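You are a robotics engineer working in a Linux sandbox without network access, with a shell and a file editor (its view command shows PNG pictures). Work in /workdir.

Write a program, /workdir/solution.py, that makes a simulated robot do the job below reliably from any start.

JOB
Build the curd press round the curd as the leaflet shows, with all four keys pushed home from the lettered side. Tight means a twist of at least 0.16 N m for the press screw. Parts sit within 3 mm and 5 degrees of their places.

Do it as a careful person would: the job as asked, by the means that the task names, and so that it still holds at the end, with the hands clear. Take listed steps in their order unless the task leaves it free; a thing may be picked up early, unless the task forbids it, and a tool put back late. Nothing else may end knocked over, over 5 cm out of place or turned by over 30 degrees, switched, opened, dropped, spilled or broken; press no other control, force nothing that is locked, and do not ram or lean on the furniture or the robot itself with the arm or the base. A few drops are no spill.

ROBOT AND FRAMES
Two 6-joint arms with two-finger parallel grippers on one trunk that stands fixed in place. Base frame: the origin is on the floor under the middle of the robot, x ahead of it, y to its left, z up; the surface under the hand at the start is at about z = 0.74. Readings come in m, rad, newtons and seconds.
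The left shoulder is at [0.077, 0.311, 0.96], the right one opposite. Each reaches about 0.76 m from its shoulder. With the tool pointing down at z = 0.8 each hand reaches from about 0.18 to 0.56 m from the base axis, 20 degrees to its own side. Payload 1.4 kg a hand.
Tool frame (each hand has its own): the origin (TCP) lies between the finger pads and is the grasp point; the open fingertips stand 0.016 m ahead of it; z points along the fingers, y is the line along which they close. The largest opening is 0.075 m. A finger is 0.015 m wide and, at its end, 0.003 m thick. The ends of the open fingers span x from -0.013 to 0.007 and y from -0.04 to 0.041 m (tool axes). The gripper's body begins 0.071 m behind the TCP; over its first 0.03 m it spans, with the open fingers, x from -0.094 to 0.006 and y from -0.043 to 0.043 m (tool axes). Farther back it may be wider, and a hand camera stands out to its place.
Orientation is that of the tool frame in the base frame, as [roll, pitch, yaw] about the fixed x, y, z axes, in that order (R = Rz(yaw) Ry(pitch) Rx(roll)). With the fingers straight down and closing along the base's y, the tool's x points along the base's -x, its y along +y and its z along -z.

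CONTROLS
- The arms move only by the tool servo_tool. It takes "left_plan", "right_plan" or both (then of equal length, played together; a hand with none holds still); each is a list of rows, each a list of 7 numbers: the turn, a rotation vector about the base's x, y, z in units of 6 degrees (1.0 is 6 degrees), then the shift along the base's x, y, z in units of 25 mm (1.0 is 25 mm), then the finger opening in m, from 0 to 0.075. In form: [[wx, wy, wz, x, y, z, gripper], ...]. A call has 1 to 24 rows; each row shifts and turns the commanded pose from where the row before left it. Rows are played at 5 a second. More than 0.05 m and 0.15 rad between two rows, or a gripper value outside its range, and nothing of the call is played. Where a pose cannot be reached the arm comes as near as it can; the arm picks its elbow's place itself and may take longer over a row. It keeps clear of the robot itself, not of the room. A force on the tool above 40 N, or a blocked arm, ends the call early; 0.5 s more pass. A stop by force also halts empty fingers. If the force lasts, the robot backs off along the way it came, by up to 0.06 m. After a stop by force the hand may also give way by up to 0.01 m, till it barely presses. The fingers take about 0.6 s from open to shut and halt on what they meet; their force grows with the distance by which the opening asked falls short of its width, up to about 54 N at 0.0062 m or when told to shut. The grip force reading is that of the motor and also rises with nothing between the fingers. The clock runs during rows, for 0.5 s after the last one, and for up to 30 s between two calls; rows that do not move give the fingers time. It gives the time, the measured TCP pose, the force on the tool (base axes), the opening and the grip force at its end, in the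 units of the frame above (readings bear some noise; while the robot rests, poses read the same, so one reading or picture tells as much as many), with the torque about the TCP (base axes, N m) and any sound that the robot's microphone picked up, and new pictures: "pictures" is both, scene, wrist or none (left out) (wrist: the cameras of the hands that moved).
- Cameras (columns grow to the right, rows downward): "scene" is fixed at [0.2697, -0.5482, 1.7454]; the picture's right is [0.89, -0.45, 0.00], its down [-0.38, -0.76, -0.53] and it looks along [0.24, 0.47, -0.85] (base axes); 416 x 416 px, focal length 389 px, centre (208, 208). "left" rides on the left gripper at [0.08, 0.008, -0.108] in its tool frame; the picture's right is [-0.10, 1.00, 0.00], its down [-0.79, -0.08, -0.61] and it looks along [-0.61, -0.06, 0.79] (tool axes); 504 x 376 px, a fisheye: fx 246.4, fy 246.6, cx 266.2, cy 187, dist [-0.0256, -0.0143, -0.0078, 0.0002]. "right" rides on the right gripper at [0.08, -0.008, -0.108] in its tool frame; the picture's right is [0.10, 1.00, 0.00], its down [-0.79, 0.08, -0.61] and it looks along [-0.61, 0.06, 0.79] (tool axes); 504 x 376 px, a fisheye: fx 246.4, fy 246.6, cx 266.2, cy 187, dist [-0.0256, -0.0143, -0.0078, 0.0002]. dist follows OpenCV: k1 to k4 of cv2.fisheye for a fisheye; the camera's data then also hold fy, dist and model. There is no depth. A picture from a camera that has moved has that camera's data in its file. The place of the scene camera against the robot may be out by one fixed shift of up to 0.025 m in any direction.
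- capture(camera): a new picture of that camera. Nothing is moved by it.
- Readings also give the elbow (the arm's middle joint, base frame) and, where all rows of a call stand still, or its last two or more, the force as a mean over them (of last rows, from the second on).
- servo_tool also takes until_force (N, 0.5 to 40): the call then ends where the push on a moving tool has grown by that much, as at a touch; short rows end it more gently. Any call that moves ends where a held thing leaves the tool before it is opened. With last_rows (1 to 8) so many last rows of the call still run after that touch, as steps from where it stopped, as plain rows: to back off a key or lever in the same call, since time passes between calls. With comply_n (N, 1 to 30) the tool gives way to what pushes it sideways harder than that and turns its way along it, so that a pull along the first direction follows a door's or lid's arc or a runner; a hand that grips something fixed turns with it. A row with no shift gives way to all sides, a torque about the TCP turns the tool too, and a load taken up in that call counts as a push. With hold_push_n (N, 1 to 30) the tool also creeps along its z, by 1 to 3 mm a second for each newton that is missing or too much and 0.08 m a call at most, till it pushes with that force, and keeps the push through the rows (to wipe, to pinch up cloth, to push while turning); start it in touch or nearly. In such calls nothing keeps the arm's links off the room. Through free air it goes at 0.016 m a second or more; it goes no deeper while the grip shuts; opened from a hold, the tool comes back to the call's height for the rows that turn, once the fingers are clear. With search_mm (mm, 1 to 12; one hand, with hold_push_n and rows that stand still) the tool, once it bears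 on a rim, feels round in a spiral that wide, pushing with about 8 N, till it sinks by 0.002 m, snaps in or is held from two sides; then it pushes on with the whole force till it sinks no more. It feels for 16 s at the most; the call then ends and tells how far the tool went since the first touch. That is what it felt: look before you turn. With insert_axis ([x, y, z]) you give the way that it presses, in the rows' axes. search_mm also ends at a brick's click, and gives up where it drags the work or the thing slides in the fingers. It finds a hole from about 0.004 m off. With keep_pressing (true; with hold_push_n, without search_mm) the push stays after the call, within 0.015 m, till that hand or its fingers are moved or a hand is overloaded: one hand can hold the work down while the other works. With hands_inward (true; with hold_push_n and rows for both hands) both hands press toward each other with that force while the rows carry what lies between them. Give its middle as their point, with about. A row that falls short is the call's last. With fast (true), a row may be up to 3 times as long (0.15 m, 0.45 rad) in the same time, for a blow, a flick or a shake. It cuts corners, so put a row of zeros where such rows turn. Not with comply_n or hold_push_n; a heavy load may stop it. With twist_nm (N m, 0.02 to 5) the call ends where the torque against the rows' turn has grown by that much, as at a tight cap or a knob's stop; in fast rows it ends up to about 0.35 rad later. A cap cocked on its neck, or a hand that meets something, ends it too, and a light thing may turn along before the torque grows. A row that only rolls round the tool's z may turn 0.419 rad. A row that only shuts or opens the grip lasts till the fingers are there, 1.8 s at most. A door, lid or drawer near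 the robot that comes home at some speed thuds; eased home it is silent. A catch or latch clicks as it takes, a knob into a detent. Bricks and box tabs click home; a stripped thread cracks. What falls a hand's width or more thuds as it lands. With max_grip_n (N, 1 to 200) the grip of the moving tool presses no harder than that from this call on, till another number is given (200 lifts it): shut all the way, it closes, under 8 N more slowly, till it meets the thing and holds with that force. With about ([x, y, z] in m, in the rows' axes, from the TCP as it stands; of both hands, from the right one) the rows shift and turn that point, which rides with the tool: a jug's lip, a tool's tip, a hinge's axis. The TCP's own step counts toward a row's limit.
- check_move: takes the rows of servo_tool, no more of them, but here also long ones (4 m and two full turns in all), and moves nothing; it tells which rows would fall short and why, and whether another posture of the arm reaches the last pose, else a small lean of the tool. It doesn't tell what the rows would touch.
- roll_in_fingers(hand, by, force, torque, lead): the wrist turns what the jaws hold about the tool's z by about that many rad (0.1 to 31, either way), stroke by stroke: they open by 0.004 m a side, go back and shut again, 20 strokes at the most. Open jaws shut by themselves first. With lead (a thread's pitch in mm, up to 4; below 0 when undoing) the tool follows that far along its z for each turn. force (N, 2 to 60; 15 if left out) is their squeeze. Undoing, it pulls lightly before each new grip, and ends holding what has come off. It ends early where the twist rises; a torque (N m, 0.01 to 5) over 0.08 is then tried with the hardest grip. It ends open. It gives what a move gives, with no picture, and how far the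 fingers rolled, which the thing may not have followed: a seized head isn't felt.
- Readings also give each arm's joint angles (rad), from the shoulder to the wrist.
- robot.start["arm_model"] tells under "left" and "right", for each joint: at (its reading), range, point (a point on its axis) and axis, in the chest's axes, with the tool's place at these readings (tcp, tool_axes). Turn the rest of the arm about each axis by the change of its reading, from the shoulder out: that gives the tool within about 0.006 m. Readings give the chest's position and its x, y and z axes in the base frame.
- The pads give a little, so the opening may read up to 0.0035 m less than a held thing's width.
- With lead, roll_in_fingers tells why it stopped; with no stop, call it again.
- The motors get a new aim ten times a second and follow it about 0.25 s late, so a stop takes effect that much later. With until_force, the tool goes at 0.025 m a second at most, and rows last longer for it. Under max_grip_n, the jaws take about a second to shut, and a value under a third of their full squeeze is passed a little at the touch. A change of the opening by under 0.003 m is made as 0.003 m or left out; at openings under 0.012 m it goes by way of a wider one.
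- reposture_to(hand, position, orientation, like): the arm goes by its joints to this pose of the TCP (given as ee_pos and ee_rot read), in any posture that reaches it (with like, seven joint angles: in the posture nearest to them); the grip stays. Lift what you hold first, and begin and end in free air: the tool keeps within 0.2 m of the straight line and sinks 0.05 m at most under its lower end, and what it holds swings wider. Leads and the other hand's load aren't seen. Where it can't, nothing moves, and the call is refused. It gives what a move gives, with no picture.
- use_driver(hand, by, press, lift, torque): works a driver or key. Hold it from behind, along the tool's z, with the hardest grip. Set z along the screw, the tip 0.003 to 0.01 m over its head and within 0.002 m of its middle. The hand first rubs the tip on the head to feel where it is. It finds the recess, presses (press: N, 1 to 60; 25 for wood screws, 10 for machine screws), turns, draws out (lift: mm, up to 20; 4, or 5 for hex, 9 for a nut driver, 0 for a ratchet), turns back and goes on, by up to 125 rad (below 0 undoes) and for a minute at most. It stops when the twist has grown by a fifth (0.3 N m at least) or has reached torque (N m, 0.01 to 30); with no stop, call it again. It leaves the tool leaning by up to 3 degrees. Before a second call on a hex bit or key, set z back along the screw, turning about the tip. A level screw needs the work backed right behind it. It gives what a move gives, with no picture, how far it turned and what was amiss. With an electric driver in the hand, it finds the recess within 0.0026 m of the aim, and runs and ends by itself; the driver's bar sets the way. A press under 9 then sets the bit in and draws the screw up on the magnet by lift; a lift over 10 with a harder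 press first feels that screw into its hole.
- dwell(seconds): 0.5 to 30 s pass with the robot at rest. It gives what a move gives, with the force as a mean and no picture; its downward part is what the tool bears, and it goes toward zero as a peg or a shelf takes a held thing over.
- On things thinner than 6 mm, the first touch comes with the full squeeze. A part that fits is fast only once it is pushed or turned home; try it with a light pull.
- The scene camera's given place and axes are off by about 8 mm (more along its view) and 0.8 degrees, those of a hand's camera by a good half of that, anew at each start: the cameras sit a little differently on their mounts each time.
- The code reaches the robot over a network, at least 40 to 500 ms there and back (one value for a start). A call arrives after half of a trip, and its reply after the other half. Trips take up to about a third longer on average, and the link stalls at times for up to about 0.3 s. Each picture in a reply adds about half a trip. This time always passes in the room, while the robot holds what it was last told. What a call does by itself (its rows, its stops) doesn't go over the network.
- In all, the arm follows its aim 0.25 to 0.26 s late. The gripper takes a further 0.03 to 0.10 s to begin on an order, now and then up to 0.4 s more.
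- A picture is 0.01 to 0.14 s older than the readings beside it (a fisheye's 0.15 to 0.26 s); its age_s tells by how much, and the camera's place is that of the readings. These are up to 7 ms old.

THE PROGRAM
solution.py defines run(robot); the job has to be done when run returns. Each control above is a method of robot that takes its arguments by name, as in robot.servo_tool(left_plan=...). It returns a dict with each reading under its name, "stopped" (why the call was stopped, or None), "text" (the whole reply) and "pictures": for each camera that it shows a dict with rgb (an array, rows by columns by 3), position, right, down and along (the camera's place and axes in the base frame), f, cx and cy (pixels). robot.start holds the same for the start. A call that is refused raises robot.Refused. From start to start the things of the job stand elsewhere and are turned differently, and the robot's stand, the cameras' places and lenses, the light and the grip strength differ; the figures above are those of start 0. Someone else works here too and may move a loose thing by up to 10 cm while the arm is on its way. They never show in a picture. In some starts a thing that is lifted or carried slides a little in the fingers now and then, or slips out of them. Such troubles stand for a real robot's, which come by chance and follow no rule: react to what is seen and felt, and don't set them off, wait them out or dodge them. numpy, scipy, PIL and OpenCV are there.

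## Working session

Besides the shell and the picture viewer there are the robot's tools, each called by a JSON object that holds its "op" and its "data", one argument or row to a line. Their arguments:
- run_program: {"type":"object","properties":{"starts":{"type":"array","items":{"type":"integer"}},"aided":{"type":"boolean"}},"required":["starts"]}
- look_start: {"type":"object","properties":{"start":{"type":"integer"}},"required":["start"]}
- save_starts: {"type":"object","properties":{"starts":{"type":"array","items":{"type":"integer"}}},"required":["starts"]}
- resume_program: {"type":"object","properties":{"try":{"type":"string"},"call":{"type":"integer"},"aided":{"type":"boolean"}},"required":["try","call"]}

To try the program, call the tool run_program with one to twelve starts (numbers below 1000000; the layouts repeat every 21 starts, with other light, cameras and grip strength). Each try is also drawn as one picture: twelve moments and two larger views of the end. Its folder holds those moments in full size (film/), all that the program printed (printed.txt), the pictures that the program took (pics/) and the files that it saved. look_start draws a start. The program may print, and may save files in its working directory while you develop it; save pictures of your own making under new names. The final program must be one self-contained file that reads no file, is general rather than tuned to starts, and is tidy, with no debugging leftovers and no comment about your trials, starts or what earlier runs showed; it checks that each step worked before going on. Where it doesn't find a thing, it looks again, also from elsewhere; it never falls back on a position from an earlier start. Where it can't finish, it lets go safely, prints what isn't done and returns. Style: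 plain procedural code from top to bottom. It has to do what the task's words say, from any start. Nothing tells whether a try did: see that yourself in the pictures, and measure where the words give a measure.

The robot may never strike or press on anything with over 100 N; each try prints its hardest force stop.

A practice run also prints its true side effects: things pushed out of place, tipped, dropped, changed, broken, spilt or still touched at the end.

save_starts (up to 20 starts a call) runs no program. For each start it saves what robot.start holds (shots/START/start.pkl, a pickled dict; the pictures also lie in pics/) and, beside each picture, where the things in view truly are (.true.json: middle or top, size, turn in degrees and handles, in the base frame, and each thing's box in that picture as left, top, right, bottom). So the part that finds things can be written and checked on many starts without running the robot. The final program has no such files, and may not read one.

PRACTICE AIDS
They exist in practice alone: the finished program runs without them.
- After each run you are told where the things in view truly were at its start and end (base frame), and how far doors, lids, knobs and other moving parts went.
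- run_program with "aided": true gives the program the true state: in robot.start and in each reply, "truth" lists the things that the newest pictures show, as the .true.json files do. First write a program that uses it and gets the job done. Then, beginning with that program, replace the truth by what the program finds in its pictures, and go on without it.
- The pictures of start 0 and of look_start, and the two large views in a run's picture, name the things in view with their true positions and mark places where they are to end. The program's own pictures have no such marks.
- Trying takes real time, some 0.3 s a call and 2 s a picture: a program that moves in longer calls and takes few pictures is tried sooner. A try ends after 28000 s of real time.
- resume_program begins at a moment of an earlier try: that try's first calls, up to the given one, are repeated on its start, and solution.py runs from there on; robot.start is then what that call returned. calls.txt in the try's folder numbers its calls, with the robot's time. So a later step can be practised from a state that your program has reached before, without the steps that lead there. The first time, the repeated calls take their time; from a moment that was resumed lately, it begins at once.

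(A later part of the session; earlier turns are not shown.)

{"op": "run_program", "data": {
  "starts": [0,1,2,3,4,5,6,7]
}}

```text
start 0: the program ran to its end; ended at 495 s after 254 calls; force stops 0; side effects: cp side2 is still touched; picture: runs/014_start0/film.png
truly, at the start (base frame, m): press base middle [0.459, -0.004, 0.762], turned -20.0 degrees; drain plate middle [0.423, 0.424, 0.755], turned -87.0 degrees; curd block middle [0.325, 0.465, 0.77], turned 42.0 degrees; grooved board middle [0.546, 0.411, 0.787], turned -87.0 degrees; end board middle [0.554, 0.256, 0.781], turned -87.0 degrees; press upright middle [0.484, -0.261, 0.763], turned 99.0 degrees; grooved board middle [0.491, 0.408, 0.787], turned -87.0 degrees; end board middle [0.5, 0.253, 0.781], turned -87.0 degrees; press upright middle [0.433, -0.254, 0.763], turned 99.0 degrees; long key middle [0.368, -0.167, 0.758], turned -97.0 degrees; long key middle [0.362, -0.217, 0.758], turned -97.0 degrees; short key middle [0.333, -0.263, 0.758], turned -97.0 degrees; short key middle [0.327, -0.313, 0.758], turned -97.0 degrees; press follower middle [0.406, 0.301, 0.765], turned -87.0 degrees; thrust pad middle [0.352, 0.25, 0.759], turned -32.0 degrees; press beam middle [0.552, -0.352, 0.761], turned 68.0 degrees
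truly, at the end (base frame, m): press base middle [0.428, -0.007, 0.762], turned -16.0 degrees; drain plate middle [0.428, -0.007, 0.787], turned 164.0 degrees; curd block middle [0.427, -0.006, 0.813], turned -16.0 degrees; grooved board middle [0.545, 0.411, 0.787], turned -87.0 degrees; end board middle [0.554, 0.256, 0.781], turned -87.0 degrees; press upright middle [0.484, -0.261, 0.763], turned 99.0 degrees; grooved board middle [0.305, 0.444, 0.953], turned 19.0 degrees; end board middle [0.5, 0.253, 0.781], turned -87.0 degrees; press upright middle [0.433, -0.254, 0.763], turned 99.0 degrees; long key middle [0.368, -0.167, 0.758], turned -97.0 degrees; long key middle [0.362, -0.217, 0.758], turned -97.0 degrees; short key middle [0.333, -0.263, 0.758], turned -97.0 degrees; short key middle [0.327, -0.313, 0.758], turned -97.0 degrees; press follower middle [0.406, 0.301, 0.765], turned -87.0 degrees; thrust pad middle [0.351, 0.25, 0.759], turned -32.0 degrees; press beam middle [0.552, -0.352, 0.761], turned 68.0 degrees
[251] The press is not finished: the side board could not be put in its place
ba41 pl114 cu143 si133 calls 254 t 495 real 2127

start 1: the program ran to its end; ended at 81 s after 28 calls; force stops 0; side effects: none; picture: runs/014_start1/film.png
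truly, at the start (base frame, m): press base middle [0.503, 0.082, 0.762], turned 44.0 degrees; drain plate middle [0.468, 0.47, 0.755], turned -90.0 degrees; curd block middle [0.345, 0.388, 0.77], turned 3.0 degrees; grooved board middle [0.59, 0.45, 0.787], turned -90.0 degrees; end board middle [0.59, 0.295, 0.781], turned -90.0 degrees; press upright middle [0.531, -0.231, 0.763], turned 89.0 degrees; grooved board middle [0.535, 0.45, 0.787], turned -90.0 degrees; end board middle [0.535, 0.295, 0.781], turned -90.0 degrees; press upright middle [0.48, -0.22, 0.763], turned 89.0 degrees; long key middle [0.425, -0.126, 0.758], turned -103.0 degrees; long key middle [0.414, -0.175, 0.758], turned -103.0 degrees; short key middle [0.38, -0.219, 0.758], turned -103.0 degrees; short key middle [0.369, -0.267, 0.758], turned -103.0 degrees; press follower middle [0.423, 0.271, 0.765], turned 3.0 degrees; thrust pad middle [0.642, 0.296, 0.749], turned 61.0 degrees; press beam middle [0.579, -0.279, 0.761], turned -103.0 degrees
truly, at the end (base frame, m): press base middle [0.503, 0.081, 0.762], turned 45.0 degrees; drain plate middle [0.468, 0.47, 0.755], turned -90.0 degrees; curd block middle [0.345, 0.388, 0.77], turned 3.0 degrees; grooved board middle [0.59, 0.45, 0.787], turned -90.0 degrees; end board middle [0.59, 0.295, 0.781], turned -90.0 degrees; press upright middle [0.531, -0.231, 0.763], turned 89.0 degrees; grooved board middle [0.535, 0.45, 0.787], turned -90.0 degrees; press upright middle [0.48, -0.22, 0.763], turned 89.0 degrees; long key middle [0.425, -0.126, 0.758], turned -103.0 degrees; long key middle [0.414, -0.175, 0.758], turned -103.0 degrees; short key middle [0.38, -0.219, 0.758], turned -103.0 degrees; short key middle [0.369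, -0.267, 0.758], turned -103.0 degrees; press follower middle [0.423, 0.271, 0.765], turned 3.0 degrees; thrust pad middle [0.642, 0.296, 0.749], turned 61.0 degrees; press beam middle [0.579, -0.279, 0.761], turned -103.0 degrees; press screw middle [0.394, -0.355, 0.762], turned 105.0 degrees
[27] The press is not finished: the base could not be put in its place
 line 2181, in run
    try: _run(robot)
         ~~~~^^^^^^^
  File "solution.py", line 2069, in run
    travel(arm, rest_pose(arm), insist=False)
    ~~~~~~^^^^^^^^^^^^^^^^^^^^^^^^^^^^^^^^^^^
  File "solution.py", line 1560, in travel
    follow(arm, path, 1.0 if arm.held is None else 0.75)
    ~~~~~~^^^^^^^^^^^^^^^^^^^^^^^^^^^^^^^^^^^^^^^^^^^^^^
  File "solution.py", line 2143, in follow
    try: _follow(arm, path, pace)
         ~~~~~~~^^^^^^^^^^^^^^^^^
  File "solution.py", line 1503, in follow
    raise Trouble(f"the {arm.name} arm is held up")
<run_path>.Trouble: the left arm is held up

ba28 calls 28 t 81 real 423

start 2: the program ran to its end; ended at 429 s after 247 calls; force stops 0; side effects: cp side2 is still touched; picture: runs/014_start2/film.png
truly, at the start (base frame, m): press base middle [0.47, -0.054, 0.762], turned 27.0 degrees; drain plate middle [0.49, 0.343, 0.755], turned -95.0 degrees; curd block middle [0.366, 0.372, 0.77], turned 23.0 degrees; grooved board middle [0.61, 0.312, 0.787], turned -95.0 degrees; end board middle [0.596, 0.157, 0.781], turned -95.0 degrees; press upright middle [0.556, -0.371, 0.763], turned 98.0 degrees; grooved board middle [0.555, 0.317, 0.787], turned -95.0 degrees; end board middle [0.541, 0.162, 0.781], turned -95.0 degrees; press upright middle [0.504, -0.363, 0.763], turned 98.0 degrees; long key middle [0.443, -0.273, 0.758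], turned -99.0 degrees; long key middle [0.435, -0.323, 0.758], turned -99.0 degrees; short key middle [0.404, -0.368, 0.758], turned -99.0 degrees; short key middle [0.396, -0.418, 0.758], turned -99.0 degrees; press follower middle [0.4, 0.127, 0.765], turned -25.0 degrees; thrust pad middle [0.634, 0.106, 0.749], turned 20.0 degrees; press beam middle [0.606, -0.416, 0.761], turned -99.0 degrees
truly, at the end (base frame, m): press base middle [0.42, -0.015, 0.762], turned -15.0 degrees; drain plate middle [0.42, -0.015, 0.787], turned 165.0 degrees; curd block middle [0.421, -0.014, 0.813], turned -15.0 degrees; grooved board middle [0.61, 0.312, 0.787], turned -95.0 degrees; end board middle [0.596, 0.157, 0.781], turned -95.0 degrees; press upright middle [0.556, -0.371, 0.763], turned 98.0 degrees; grooved board middle [0.286, 0.455, 0.953], turned 21.0 degrees; end board middle [0.541, 0.162, 0.781], turned -95.0 degrees; press upright middle [0.504, -0.363, 0.763], turned 98.0 degrees; long key middle [0.443, -0.273, 0.758], turned -99.0 degrees; long key middle [0.435, -0.323, 0.758], turned -99.0 degrees; short key middle [0.404, -0.368, 0.758], turned -99.0 degrees; short key middle [0.396, -0.418, 0.758], turned -99.0 degrees; press follower middle [0.4, 0.127, 0.765], turned -25.0 degrees; thrust pad middle [0.634, 0.106, 0.749], turned 20.0 degrees; press beam middle [0.606, -0.416, 0.761], turned -99.0 degrees
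[244] The press is not finished: the side board could not be put in its place
ba37 pl59 cu162 si112 calls 247 t 429 real 1900

start 3: the program ran to its end; ended at 302 s after 152 calls; force stops 0; side effects: cp curd is still touched; picture: runs/014_start3/film.png
truly, at the start (base frame, m): press base middle [0.533, 0.044, 0.762], turned 18.0 degrees; drain plate middle [0.468, 0.42, 0.755], turned -90.0 degrees; curd block middle [0.328, 0.397, 0.767], turned -85.0 degrees; grooved board middle [0.59, 0.4, 0.787], turned -90.0 degrees; end board middle [0.59, 0.245, 0.781], turned -90.0 degrees; press upright middle [0.551, -0.288, 0.763], turned 90.0 degrees; grooved board middle [0.535, 0.4, 0.787], turned -90.0 degrees; end board middle [0.535, 0.245, 0.781], turned -90.0 degrees; press upright middle [0.5, -0.282, 0.763], turned 90.0 degrees; long key middle [0.435, -0.194, 0.758], turned -97.0 degrees; long key middle [0.429, -0.243, 0.758], turned -97.0 degrees; short key middle [0.4, -0.29, 0.758], turned -97.0 degrees; short key middle [0.394, -0.34, 0.758], turned -97.0 degrees; press follower middle [0.451, 0.193, 0.765], turned 180.0 degrees; thrust pad middle [0.65, 0.291, 0.749], turned -91.0 degrees; press beam middle [0.603, -0.331, 0.761], turned -97.0 degrees
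truly, at the end (base frame, m): press base middle [0.422, 0.01, 0.762], turned -13.0 degrees; drain plate middle [0.422, 0.01, 0.787], turned 167.0 degrees; curd block middle [0.282, 0.452, 0.992], turned 21.0 degrees; grooved board middle [0.591, 0.4, 0.787], turned -90.0 degrees; end board middle [0.59, 0.245, 0.781], turned -90.0 degrees; press upright middle [0.551, -0.288, 0.763], turned 90.0 degrees; grooved board middle [0.535, 0.4, 0.787], turned -90.0 degrees; end board middle [0.535, 0.245, 0.781], turned -90.0 degrees; press upright middle [0.5, -0.282, 0.763], turned 90.0 degrees; long key middle [0.435, -0.194, 0.758], turned -97.0 degrees; long key middle [0.429, -0.243, 0.758], turned -97.0 degrees; short key middle [0.4, -0.29, 0.758], turned -97.0 degrees; short key middle [0.394, -0.34, 0.758], turned -97.0 degrees; press follower middle [0.451, 0.193, 0.765], turned 180.0 degrees; thrust pad middle [0.65, 0.291, 0.749], turned -91.0 degrees; press beam middle [0.603, -0.331, 0.761], turned -97.0 degrees
[150] The press is not finished: the curd could not be put in its place
ba46 pl53 cu143 calls 152 t 302 real 1397

start 4: the program ran to its end; ended at 60 s after 17 calls; force stops 0; side effects: none; picture: runs/014_start4/film.png
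truly, at the start (base frame, m): press base middle [0.512, -0.022, 0.762], turned -85.0 degrees; drain plate middle [0.469, 0.373, 0.755], turned 4.0 degrees; curd block middle [0.361, 0.361, 0.77], turned -95.0 degrees; grooved board middle [0.61, 0.352, 0.787], turned -89.0 degrees; end board middle [0.613, 0.197, 0.781], turned -89.0 degrees; press upright middle [0.546, -0.303, 0.763], turned 96.0 degrees; grooved board middle [0.555, 0.351, 0.787], turned -89.0 degrees; end board middle [0.558, 0.196, 0.781], turned -89.0 degrees; press upright middle [0.494, -0.301, 0.763], turned 96.0 degrees; long key middle [0.422, -0.219, 0.758], turned -92.0 degrees; long key middle [0.42, -0.269, 0.758], turned -92.0 degrees; short key middle [0.395, -0.318, 0.758], turned -92.0 degrees; short key middle [0.393, -0.368, 0.758], turned -92.0 degrees; press follower middle [0.492, 0.213, 0.765], turned -66.0 degrees; thrust pad middle [0.398, 0.168, 0.759], turned -49.0 degrees; press beam middle [0.601, -0.342, 0.761], turned -92.0 degrees
truly, at the end (base frame, m): press base middle [0.593, -0.021, 0.762], turned -90.0 degrees; drain plate middle [0.469, 0.373, 0.755], turned 4.0 degrees; curd block middle [0.361, 0.361, 0.77], turned -95.0 degrees; grooved board middle [0.61, 0.352, 0.787], turned -89.0 degrees; end board middle [0.613, 0.197, 0.781], turned -89.0 degrees; press upright middle [0.546, -0.303, 0.763], turned 96.0 degrees; grooved board middle [0.555, 0.351, 0.787], turned -89.0 degrees; end board middle [0.558, 0.196, 0.781], turned -89.0 degrees; press upright middle [0.494, -0.301, 0.763], turned 96.0 degrees; long key middle [0.422, -0.219, 0.758], turned -92.0 degrees; long key middle [0.42, -0.269, 0.758], turned -92.0 degrees; short key middle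 [0.395, -0.318, 0.758], turned -92.0 degrees; short key middle [0.393, -0.368, 0.758], turned -92.0 degrees; press follower middle [0.492, 0.213, 0.765], turned -66.0 degrees; thrust pad middle [0.398, 0.168, 0.759], turned -49.0 degrees; press beam middle [0.601, -0.342, 0.761], turned -92.0 degrees
[15] The press is not finished: the base is not where it was
 calls 17 t 60 real 348

start 5: the program ran to its end; ended at 500 s after 295 calls; force stops 0; side effects: none; picture: runs/014_start5/film.png
truly, at the start (base frame, m): press base middle [0.508, -0.048, 0.762], turned 14.0 degrees; drain plate middle [0.477, 0.316, 0.755], turned 73.0 degrees; curd block middle [0.385, 0.333, 0.77], turned -93.0 degrees; grooved board middle [0.592, 0.303, 0.787], turned -93.0 degrees; end board middle [0.584, 0.148, 0.781], turned -93.0 degrees; press upright middle [0.521, -0.325, 0.763], turned 89.0 degrees; grooved board middle [0.537, 0.306, 0.787], turned -93.0 degrees; end board middle [0.529, 0.151, 0.781], turned -93.0 degrees; press upright middle [0.47, -0.317, 0.763], turned 89.0 degrees; long key middle [0.408, -0.227, 0.758], turned -99.0 degrees; long key middle [0.4, -0.276, 0.758], turned -99.0 degrees; short key middle [0.37, -0.322, 0.758], turned -99.0 degrees; short key middle [0.362, -0.372, 0.758], turned -99.0 degrees; press follower middle [0.465, 0.113, 0.765], turned 89.0 degrees; thrust pad middle [0.369, 0.15, 0.759], turned 73.0 degrees; press beam middle [0.601, -0.441, 0.757], turned 81.0 degrees
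truly, at the end (base frame, m): press base middle [0.594, -0.364, 0.768], turned -104.0 degrees; drain plate middle [0.477, 0.316, 0.755], turned 73.0 degrees; curd block middle [0.385, 0.333, 0.77], turned -93.0 degrees; grooved board middle [0.592, 0.303, 0.787], turned -93.0 degrees; end board middle [0.584, 0.148, 0.781], turned -93.0 degrees; press upright middle [0.619, -0.264, 0.842], turned -104.0 degrees; grooved board middle [0.537, 0.306, 0.787], turned -93.0 degrees; end board middle [0.529, 0.151, 0.781], turned -93.0 degrees; press upright middle [0.572, -0.459, 0.85], turned -104.0 degrees; long key middle [0.535, -0.248, 0.768], turned -102.0 degrees; long key middle [0.54, -0.453, 0.776], turned -104.0 degrees; short key middle [0.352, -0.414, 0.758], turned -140.0 degrees; short key middle [0.314, -0.446, 0.758], turned -140.0 degrees; press follower middle [0.465, 0.113, 0.765], turned 89.0 degrees; thrust pad middle [0.369, 0.15, 0.759], turned 73.0 degrees; press beam middle [0.615, -0.547, 0.751], turned 40.0 degrees
[293] The press is not finished: the long key could not be put in its place
line 2181, in run
    try: _run(robot)
         ~~~~^^^^^^^
  File "solution.py", line 2069, in run
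    travel(arm, rest_pose(arm), insist=False)
    ~~~~~~^^^^^^^^^^^^^^^^^^^^^^^^^^^^^^^^^^^
  File "solution.py", line 1560, in travel
    follow(arm, path, 1.0 if arm.held is None else 0.75)
    ~~~~~~^^^^^^^^^^^^^^^^^^^^^^^^^^^^^^^^^^^^^^^^^^^^^^
  File "solution.py", line 2143, in follow
    try: _follow(arm, path, pace)
         ~~~~~~~^^^^^^^^^^^^^^^^^
  File "solution.py", line 1503, in follow
    raise Trouble(f"the {arm.name} arm is held up")
<run_path>.Trouble: the right arm is held up

ba35 up56 up50 lo135 lo168 calls 295 t 500 real 2132

start 6: the program ran to its end; ended at 444 s after 209 calls; force stops 0; side effects: cp screw on the floor; picture: runs/014_start6/film.png
truly, at the start (base frame, m): press base middle [0.572, -0.02, 0.762], turned 7.0 degrees; drain plate middle [0.481, 0.382, 0.755], turned 85.0 degrees; curd block middle [0.365, 0.367, 0.77], turned -144.0 degrees; grooved board middle [0.59, 0.3, 0.787], turned -90.0 degrees; end board middle [0.59, 0.145, 0.781], turned -90.0 degrees; press upright middle [0.551, -0.371, 0.763], turned 93.0 degrees; grooved board middle [0.535, 0.3, 0.787], turned -90.0 degrees; end board middle [0.535, 0.145, 0.781], turned -90.0 degrees; press upright middle [0.499, -0.366, 0.763], turned 93.0 degrees; long key middle [0.432, -0.28, 0.758], turned -96.0 degrees; long key middle [0.427, -0.329, 0.758], turned -96.0 degrees; short key middle [0.399, -0.377, 0.758], turned -96.0 degrees; short key middle [0.394, -0.427, 0.758], turned -96.0 degrees; press follower middle [0.438, 0.113, 0.765], turned -7.0 degrees; press beam middle [0.604, -0.413, 0.761], turned -96.0 degrees; press screw middle [0.38, -0.504, 0.782], turned 44.0 degrees
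truly, at the end (base frame, m): press base middle [0.274, -0.355, 0.805], turned -112.0 degrees; drain plate middle [0.481, 0.382, 0.755], turned 85.0 degrees; curd block middle [0.365, 0.367, 0.77], turned -144.0 degrees; grooved board middle [0.59, 0.3, 0.787], turned -90.0 degrees; end board middle [0.59, 0.145, 0.781], turned -90.0 degrees; press upright middle [0.386, -0.294, 0.803], turned -113.0 degrees; grooved board middle [0.535, 0.3, 0.787], turned -90.0 degrees; end board middle [0.535, 0.145, 0.781], turned -90.0 degrees; press upright middle [0.309, -0.48, 0.803], turned -114.0 degrees; long key middle [0.364, -0.504, 0.756], turned -93.0 degrees; long key middle [0.24, -0.449, 0.87], turned -113.0 degrees; short key middle [0.365, -0.589, 0.758], turned -79.0 degrees; short key middle [0.376, -0.638, 0.758], turned -80.0 degrees; press follower middle [0.438, 0.113, 0.765], turned -7.0 degrees; thrust pad middle [0.641, 0.167, 0.749], turned 90.0 degrees; press beam middle [0.57, -0.558, 0.761], turned -76.0 degrees
[207] The press is not finished: the long key could not be put in its place
llow
    try: _follow(arm, path, pace)
         ~~~~~~~^^^^^^^^^^^^^^^^^
  File "solution.py", line 1500, in follow
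    drive(arm, postures, burden(arm, postures))
    ~~~~~^^^^^^^^^^^^^^^^^^^^^^^^^^^^^^^^^^^^^^
  File "solution.py", line 1486, in drive
    send(arm, commands + commands[-1:])
    ~~~~^^^^^^^^^^^^^^^^^^^^^^^^^^^^^^^
  File "solution.py", line 1475, in send
    raise Trouble(f"the {arm.name} arm was stopped: {reply['stopped']}")
<run_path>.Trouble: the right arm was stopped: stopped in row 20 (right hand): the held thing left the tool; the commanded pose is now the measured one

ba41 up56 up118 lo166 calls 209 t 444 real 1990

start 7: the program ran to its end; ended at 341 s after 180 calls; force stops 0; side effects: cp key1 is still touched; picture: runs/014_start7/film.png
truly, at the start (base frame, m): press base middle [0.428, 0.044, 0.762], turned 32.0 degrees; drain plate middle [0.407, 0.459, 0.755], turned 25.0 degrees; curd block middle [0.303, 0.488, 0.77], turned 70.0 degrees; grooved board middle [0.542, 0.41, 0.787], turned -92.0 degrees; end board middle [0.536, 0.255, 0.781], turned -92.0 degrees; press upright middle [0.47, -0.233, 0.763], turned 101.0 degrees; grooved board middle [0.487, 0.412, 0.787], turned -92.0 degrees; end board middle [0.481, 0.257, 0.781], turned -92.0 degrees; press upright middle [0.418, -0.231, 0.763], turned 101.0 degrees; long key middle [0.347, -0.149, 0.758], turned -92.0 degrees; long key middle [0.345, -0.199, 0.758], turned -92.0 degrees; short key middle [0.319, -0.248, 0.758], turned -92.0 degrees; short key middle [0.317, -0.298, 0.758], turned -92.0 degrees; press follower middle [0.409, 0.263, 0.765], turned 164.0 degrees; thrust pad middle [0.582, 0.304, 0.749], turned 137.0 degrees; press beam middle [0.526, -0.272, 0.761], turned -92.0 degrees
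truly, at the end (base frame, m): press base middle [0.422, 0.009, 0.762], turned -13.0 degrees; drain plate middle [0.407, 0.459, 0.755], turned 25.0 degrees; curd block middle [0.303, 0.488, 0.77], turned 70.0 degrees; grooved board middle [0.542, 0.41, 0.787], turned -92.0 degrees; end board middle [0.536, 0.255, 0.781], turned -92.0 degrees; press upright middle [0.325, 0.031, 0.841], turned -13.0 degrees; grooved board middle [0.487, 0.412, 0.787], turned -92.0 degrees; end board middle [0.481, 0.257, 0.781], turned -92.0 degrees; press upright middle [0.52, -0.013, 0.841], turned -13.0 degrees; long key middle [0.291, -0.104, 0.77], turned -14.0 degrees; long key middle [0.512, -0.048, 0.766], turned -13.0 degrees; short key middle [0.319, -0.248, 0.758], turned -92.0 degrees; short key middle [0.317, -0.298, 0.758], turned -92.0 degrees; press follower middle [0.409, 0.263, 0.765], turned 164.0 degrees; thrust pad middle [0.582, 0.304, 0.749], turned 137.0 degrees; press beam middle [0.526, -0.272, 0.761], turned -92.0 degrees
[179] The press is not finished: the long key could not be put in its place
 line 2181, in run
    try: _run(robot)
         ~~~~^^^^^^^
  File "solution.py", line 2069, in run
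    travel(arm, rest_pose(arm), insist=False)
    ~~~~~~^^^^^^^^^^^^^^^^^^^^^^^^^^^^^^^^^^^
  File "solution.py", line 1560, in travel
    follow(arm, path, 1.0 if arm.held is None else 0.75)
    ~~~~~~^^^^^^^^^^^^^^^^^^^^^^^^^^^^^^^^^^^^^^^^^^^^^^
  File "solution.py", line 2143, in follow
    try: _follow(arm, path, pace)
         ~~~~~~~^^^^^^^^^^^^^^^^^
  File "solution.py", line 1503, in follow
    raise Trouble(f"the {arm.name} arm is held up")
<run_path>.Trouble: the left arm is held up

ba41 up56 up59 lo102 lo34 calls 180 t 341 real 1776
```

```bash
cd /workdir && cut -c1-200 runs/014_start0/log.txt | sed -n 1,170p
```

```text
   1    2.4 move l at [358. 330. 990.] len 167 err [-2.   0.  -0.4] w 75.1
   3    5.9 move r at [ 358. -331.  991.] len 198 err [-1.9 -1.4  1.4] w 75.1
   5    9.4 move l at [ 420.  150. 1001.] len 190 err [-0.1 -0.4  0.6] w 75.1
   7   12.1 move r at [ 481. -350.  979.] len 124 err [ 1.   0.2 -0.8] w 75.1
   9   15.5 move l at [479. 349. 979.] len 210 err [-1.1 -0.6 -1.2] w 75.1
  11   18.8 move r at [ 421. -150.  999.] len 210 err [ 1.  -0.3 -1.2] w 75.1
  12   18.8 find base True 0.72 [454.   0. 765.]
  12   18.8 find left tray True 0.55 [424. 344. 745.]
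  12   18.8 find curd True 0.53 [319. 247. 769.]
  12   18.8 find plate True 0.65 [405. 428. 756.]
  12   18.8 find follower True 0.52 [392. 304. 766.]
  12   18.8 find pad False 0.0 False
  12   18.8 find right tray True 0.62 [ 427. -286.  745.]
  12   18.8 find beam True 0.8 [ 553. -345.  760.]
  12   18.8 find screw True 0.66 [ 424. -411.  758.]
  13   51.8 move r at [ 496. -113.  820.] len 198 err [0.8 0.4 1.4] w 75.1
  14   51.8 look r base 0.86/1713/3 d1.1,0.2
  14   51.8 LETTERED yaw -19
  14   51.8 ===== 1 base
  14   51.8 CHECKPOINT install
  14   51.8 plan base left -0.01 direct pt [ 0.  0. -4.] lean 12 skew 0 seat [420.   0. 785.]
  15   57.3 move r at [ 290. -449.  999.] len 435 err [-0.2  1.  -1.4] w 75.1
  16   60.8 move l at [443.   4. 836.] len 374 err [ 1.4 -0.3  1.5] w 69.0
  17   60.8 look l base 0.81/1591/1 d0.0,0.1
  18   63.9 move l at [446.   3. 808.] len 26 err [-0.6  0.6 -0.3] w 69.0
  19   63.9 look l base 0.80/1672/3 d1.0,0.1
  20   67.0 move l at [450.   3. 791.] len 19 err [0.  1.6 0.6] w 69.0
  21   68.6 move l at [450.   1. 792.] len 2 err [-0.4 -0.   0.6] w 69.0
  22   70.5 fingers l 0.0 -> 60.2 F 53.9 moved [0.2 0.  0.2]
  23   72.5 move l at [458.  -3. 825.] len 25 err [ 7.6 -4.6  7.8] w 60.2
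  24   72.5 look l base 0.78/1656/0 d0.1,0.1
  24   72.5    in hand [-1.  0.  7.] [ 0.1  0.  -0. ]
  24   72.5 plan base left -0.01 direct pt [-0.35  0.   -3.18] lean 14 skew 0 seat [420.   0. 785.]
  24   72.5 CHECKPOINT put
  25   76.0 move l at [418.  -4. 813.] len 41 err [ 0.6 -5.1  1.6] w 60.2
  26   76.0 look l base 0.79/1656/0 d0.0,0.0
  26   76.0    in hand [-1. -0.  7.] [0.1 0.1 0. ]
  27   78.6 move l at [419.   0. 803.] len 13 err [ 1.3 -0.6  2.2] w 60.2
  28   80.2 move l at [418.  -1. 803.] len 3 err [ 0.2 -1.4  2.8] w 60.2
  29   81.9 move l at [420.   1. 802.] len 3 err [1.9 0.1 1.6] w 60.2
  30   83.6 move l at [418.  -1. 802.] len 2 err [-0.1 -1.7  1.6] w 60.2
  31   85.7 bear 1 foot [ 1.7 -0.5  3.6] rot [-0.3 -0.2  0.1]  F [0. 0. 0.]
  32   87.7 bear 1 foot [ 1.5 -0.4  3.6] rot [-0.3 -0.1  0.1]  F [0. 0. 0.]
  33   89.4 bear 1 foot [ 2.5 -0.9  4.3] rot [-0.5 -0.2  0.2]  F [0. 0. 0.]
  33   89.4 fits True foot [ 2.5 -0.9  4.3] rot [-0.5 -0.2  0.2]
  34   90.7 fingers l 69.4 -> 69.0 F 0.0 moved [10.7 -8.7 22. ]
  35   93.0 move l at [414.   3. 849.] len 45 err [ -7.6   8.7 -12.4] w 69.0
  36   93.0 look l base 0.82/1539/11 d1.1,0.6
  36   93.0 fits True foot [ 1.4 -2.3 -0.2] rot [0.2 0.2 0.1]
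  36   93.0 ===== 2 plate
  36   93.0 CHECKPOINT install
  36   93.0 plan plate left -0.25 direct pt [ 0.   0.  10.5] lean 6 skew 0 seat [421.59  -2.4  781.78]
  37   99.2 move l at [405. 426. 814.] len 421 err [-0.7  3.4 -1.2] w 66.0
  38   99.2 look l plate 0.79/798/0 d0.2,0.1
  39  101.9 move l at [405. 426. 789.] len 24 err [-0.6  0.1  0.1] w 66.0
  40  101.9 look l plate 0.73/905/2 d0.6,0.1
  41  104.6 move l at [404. 428. 771.] len 18 err [-1.7 -0.4  0. ] w 66.0
  42  106.3 move l at [404. 427. 769.] len 2 err [-1.9 -1.3 -1.3] w 66.0
  43  107.9 move l at [406. 428. 771.] len 3 err [ 0.5 -0.6  0.4] w 66.0
  44  109.7 fingers l 0.0 -> 56.4 F 53.7 moved [0.4 0.5 0.3]
  45  111.6 move l at [406. 428. 795.] len 25 err [ 0.1 -0.1 -1.4] w 56.4
  46  111.6 look l plate 0.75/872/1 d1.1,0.3
  46  111.6    in hand [ 1.6  0.  20.3] [-0.2 -0.   0.1]
  46  111.6 plan plate left -0.0 direct pt [ 0.53  0.02 10.41] lean 6 skew 0 seat [421.48  -2.45 781.78]
  46  111.6 CHECKPOINT put
  48  121.0 move l at [423.  -2. 821.] len 433 err [-0.1  0.5 -1.1] w 56.4
  49  124.8 move r at [ 425. -137.  833.] len 379 err [-1.1  0.8  0.3] w 75.1
  50  124.8 look l base 0.86/1138/2 d0.4,0.2 | plate 0.67/870/1 d0.3,0.3
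  50  124.8    in hand [ 1.6  0.  20. ] [-0.3 -0.3  0. ]
  51  124.8 look r base 0.79/1203/3 d0.4,0.3 | plate 0.72/347/3 d0.7,0.1
  52  129.2 move l at [425.  -2. 812.] len 13 err [1.7 0.6 0.3] w 56.4
  53  130.9 move l at [423.  -1. 809.] len 2 err [-0.7  1.5 -2.3] w 56.4
  54  132.6 move l at [423.  -2. 812.] len 3 err [-0.2  0.5  0.4] w 56.4
  55  132.6 look l base 0.87/1226/2 d0.4,0.1 | plate 0.74/874/1 d0.1,0.2
  55  132.6    in hand [ 1.8  0.  19.8] [-0.2 -0.1  0.1]
  56  132.6 look r base 0.81/1203/2 d0.3,0.1 | plate 0.66/338/2 d0.3,0.1
  57  137.0 bear 1 foot [2.2 1.  1.4] rot [ 0.3 -2.9 -0. ] toe [ 2.2  1.  -0.8] F [ 0.  0. -1.]
  58  139.5 bear 1 foot [-2.8 -1.1  1.9] rot [-0.2 -2.8 -0.1] toe [-2.8 -1.  -0.2] F [-3.5  0.  -1.3]
  59  143.0 bear 2 foot [0.7 2.5 0.9] rot [ 0.6 -0.2 -0. ]  F [ 0.   0.  -2.5]
  60  144.8 bear 1 foot [0.8 2.2 0.6] rot [ 0.4 -0.2 -0. ]  F [ 0.  0. -3.]
  61  146.5 bear 1 foot [2.3 2.  3.5] rot [ 0.4 -0.2 -0. ]  F [0. 0. 0.]
  62  146.5 look l base 0.88/1292/8 d2.2,0.2 | plate 0.71/878/0 d0.1,0.1
  62  146.5    in hand [ 1.7  0.  19.9] [-0.2 -0.1  0.1]
  63  146.5 look r base 0.80/1171/2 d0.4,0.1 | plate 0.57/378/0 d0.1,0.1
  63  146.5 fits False foot [1.5 0.  3.2] rot [ 0.4 -0.2 -0.3]
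  64  150.8 move l at [423.  -3. 816.] len 10 err [ 1.3 -0.9  1.5] w 56.4
  64  150.8 PRINT Trying again: the plate did not go home
  64  150.8 plan plate left -0.0 direct pt [ 0.7   0.03 10.01] lean 6 skew 0 seat [421.84  -2.22 781.83]
  64  150.8 CHECKPOINT put
  65  152.8 move l at [423.  -2. 822.] len 6 err [-0.3  0.3 -0.3] w 56.4
  66  154.7 move r at [ 425. -139.  832.] len 3 err [-1.5 -0.7 -2.1] w 75.1
  67  154.7 look l base 0.86/1157/8 d1.7,0.2 | plate 0.68/878/0 d0.0,0.0
  67  154.7    in hand [ 1.7  0.  19.9] [-0.3 -0.1  0.1]
  68  154.7 look r base 0.79/1197/2 d0.4,0.1 | plate 0.69/348/3 d0.5,0.1
  69  158.8 move l at [424.  -4. 814.] len 11 err [ 0.5 -1.3  3.2] w 56.4
  70  160.5 move l at [424.  -3. 811.] len 4 err [ 0.4 -0.2 -0.1] w 56.4
  71  160.5 look l base 0.87/1222/1 d0.4,0.0 | plate 0.74/876/1 d0.1,0.3
  71  160.5    in hand [ 1.9 -0.  19.7] [-0.2  0.1  0.1]
  72  160.5 look r base 0.80/1207/2 d0.2,0.0 | plate 0.66/342/1 d0.2,0.1
  73  164.8 bear 1 foot [2.  0.5 2.2] rot [ 0.1 -3.  -0. ] toe [ 2.1  0.5 -0.1] F [-0.  0. -1.]
  74  167.3 bear 1 foot [-3.2 -1.1  2.2] rot [-0.3 -2.9 -0.1] toe [-3.1 -1.   0. ] F [-3.5  0.  -1.3]
  75  170.7 bear 2 foot [0.7 2.5 1.1] rot [ 0.5 -0.3  0. ]  F [-0.   0.  -2.5]
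  76  172.6 bear 1 foot [0.5 2.4 0.8] rot [ 0.5 -0.3  0. ]  F [-0.  0. -3.]
  77  174.2 bear 1 foot [1.3 2.8 2.2] rot [ 0.4 -0.5  0.1]  F [0. 0. 0.]
  78  174.2 look l base 0.89/1212/18 d2.6,0.3 | plate 0.77/761/1 d0.2,0.2
  78  174.2    in hand [ 2.  -0.  19.5] [-0.2  0.2  0.2]
  79  174.2 look r base 0.81/1120/3 d0.3,0.0 | plate 0.60/344/5 d0.1,0.4
  79  174.2 fits False foot [-0.2  0.7  1.8] rot [ 0.7 -0.2 -0.2]
  80  178.1 move l at [422.  -2. 812.] len 11 err [-0.1 -0.  -2.6] w 56.4
  80  178.1 PRINT Trying again: the plate did not go home
  80  178.1 plan plate left -0.02 direct pt [0.93 0.09 9.68] lean 6 skew 0 seat [422.24  -2.04 781.88]
  80  178.1 CHECKPOINT put
  81  179.9 move l at [423.  -2. 822.] len 11 err [-1.   0.5  0.3] w 56.4
  82  181.9 move r at [ 426. -138.  833.] len 3 err [-0.  -0.3 -1.3] w 75.1
  83  181.9 look l base 0.87/1147/13 d2.0,0.2 | plate 0.68/877/1 d0.2,0.2
  83  181.9    in hand [ 1.9 -0.  19.7] [-0.5  0.1  0.2]
  84  181.9 look r base 0.80/1193/2 d0.5,0.0 | plate 0.68/349/3 d0.3,0.2
  85  185.5 move l at [424.  -2. 813.] len 12 err [-0.4  0.6  1.6] w 56.4
  86  187.2 move l at [424.  -3. 812.] len 2 err [-0.1 -0.1  0.8] w 56.4
  87  187.2 look l base 0.87/1232/3 d0.7,0.1 | plate 0.71/875/1 d0.0,0.2
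  87  187.2    in hand [ 1.9 -0.  19.7] [-0.4  0.2  0.2]
  88  187.2 look r base 0.80/1206/2 d0.2,0.0 | plate 0.65/342/1 d0.2,0.1
  89  191.7 bear 1 foot [2.7 0.  2.2] rot [ 0.2 -3.4  0.1] toe [ 2.8 -0.  -0.3] F [-0.  0. -1.]
  90  194.3 bear 1 foot [-3.  -0.5  1.8] rot [-0.1 -2.7 -0.1] toe [-2.9 -0.4 -0.2] F [-3.5 -0.  -1.3]
  91  197.8 bear 2 foot [0.2 2.5 1.1] rot [ 0.4 -0.4  0.2]  F [-0.   0.  -2.5]
  92  199.6 bear 1 foot [0.2 2.4 0.5] rot [ 0.5 -0.1  0.2]  F [-0.  0. -3.]
  93  201.2 bear 1 foot [0.9 3.  2. ] rot [ 0.4 -0.3  0.4]  F [0. 0. 0.]
  94  201.2 look l base 0.88/1211/16 d2.6,0.2 | plate 0.77/760/0 d0.1,0.2
  94  201.2    in hand [ 2.  -0.  19.7] [-0.3  0.3  0.2]
  95  201.2 look r base 0.81/1117/3 d0.3,0.0 | plate 0.59/342/4 d0.2,0.4
  95  201.2 fits True foot [-0.3  0.7  1.8] rot [ 0.6 -0.   0.1]
  96  205.1 fingers l 66.0 -> 66.3 F 0.1 moved [ 0.2 -0.1 -0.5]
  97  207.4 move l at [417.   0. 844.] len 45 err [-1.1  0.2 -3.2] w 66.3
  98  207.4 look l base 0.87/1216/8 d1.9,0.2 | plate 0.75/710/3 d1.5,0.7
  99  207.4 look r base 0.82/1268/2 d0.1,0.0 | plate 0.69/421/2 d0.7,0.2
  99  207.4 fits True foot [-0.4  0.2  0. ] rot [-0.   0.1 -0.1]
  99  207.4 ===== 3 curd
  99  207.4 CHECKPOINT install
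  99  207.4 plan curd left -0.0 direct pt [ 0.  0. 20.] lean 5 skew 0 seat [422.51  -1.98 792.96]
 100  215.8 move l at [316. 243. 826.] len 264 err [-0.3 -0.7  3.3] w 63.2
 101  215.8 look l curd! 0.44/291/16 d0.0,0.0
 102  218.7 move l at [315. 244. 821.] len 4 err [-0.8  0.4 -1.5] w 63.2
 102  218.7 PRINT Trying again: the curd is not where it was
 103  222.7 move l at [359. 331. 989.] len 194 err [-0.6  0.9 -1.3] w 75.1
 104  222.7 look l left t 0.75/704/3 d0.5,0.2 | right  0.69/237/6 d3.0,0.3 | base 0.78/949/10 d1.1,0.3
 104  222.7 find curd True 0.58 [308. 469. 771.]
 104  222.7 plan curd left -0.01 direct pt [ 0.  0. 20.] lean 9 skew 0 seat [422.59  -2.44 793.17]
 105  228.8 move l at [307. 462. 826.] len 217 err [0.9 0.7 1.3] w 62.9
 106  228.8 look l curd 0.77/325/6 d0.9,3.9
 107  231.8 move l at [306. 465. 799.] len 27 err [-0.5 -0.2  0.3] w 62.9
 108  231.8 look l curd 0.74/369/18 d0.6,1.6
 109  234.6 move l at [306. 466. 781.] len 18 err [-1.3 -1.3 -0.4] w 62.9
 110  236.3 move l at [306. 467. 781.] len 2 err [-1.5 -0.8 -0.3] w 62.9
 111  238.0 move l at [306. 468. 780.] len 2 err [-0.9  0.7 -0.7] w 62.9
 112  239.7 move l at [308. 467. 780.] len 1 err [ 0.8 -0.5 -0.6] w 62.9
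 113  241.5 fingers l 0.0 -> 47.9 F 5.9 moved [0.2 0.2 0.9]
 114  243.4 move l at [310. 468. 806.] len 25 err [1.7 0.9 0.2] w 47.3
 115  243.4 look l curd 0.48/304/18 d10.6,6.7
 115  243.4    in hand [-5.6 -0.9 38.8] [ 0.3 -6.7 -0.3]
 115  243.4 plan curd left -0.81 direct pt [-5.27  0.79 28.83] lean 7 skew 0 seat [422.56  -2.38 793.17]
 115  243.4 CHECKPOINT put
 116  250.4 move l at [419.  -0. 852.] len 483 err [ 0.6 -0.  -0.3] w 47.3
 117  252.3 move r at [ 426. -135.  838.] len 5 err [ 1.4 -0.1 -0.4] w 75.1
 118  252.3 look l base 0.89/893/4 d0.4,0.2 | plate 0.49/116/17 d1.2,0.1 | curd 0.56/272/1 d8.4,1.6
 118  252.3    in hand [ 0.6 -0.9 32.7] [ 0.8 -5.4  0.5]
 119  252.3 look r base 0.82/1108/2 d0.7,0.1 | plate 0.63/291/1 d0.2,0.0 | curd 0.60/224/86 d5.9,5.7
 120  257.1 move l at [425.  -4. 829.] len 21 err [ 0.3  0.6 -1. ] w 47.3
 121  257.1 look l base 0.90/874/2 d0.3,0.1 | plate 0.79/122/23 d1.1,0.1 | curd 0.74/312/29 d2.6,1.4
 121  257.1    in hand [ 3.3  0.9 29.2] [ 2.8 -0.   1.4]
 122  257.1 look r base 0.80/1095/1 d0.4,0.1 | plate 0.47/225/0 d0.1,0.0 | curd 0.75/244/18 d1.2,0.5
```

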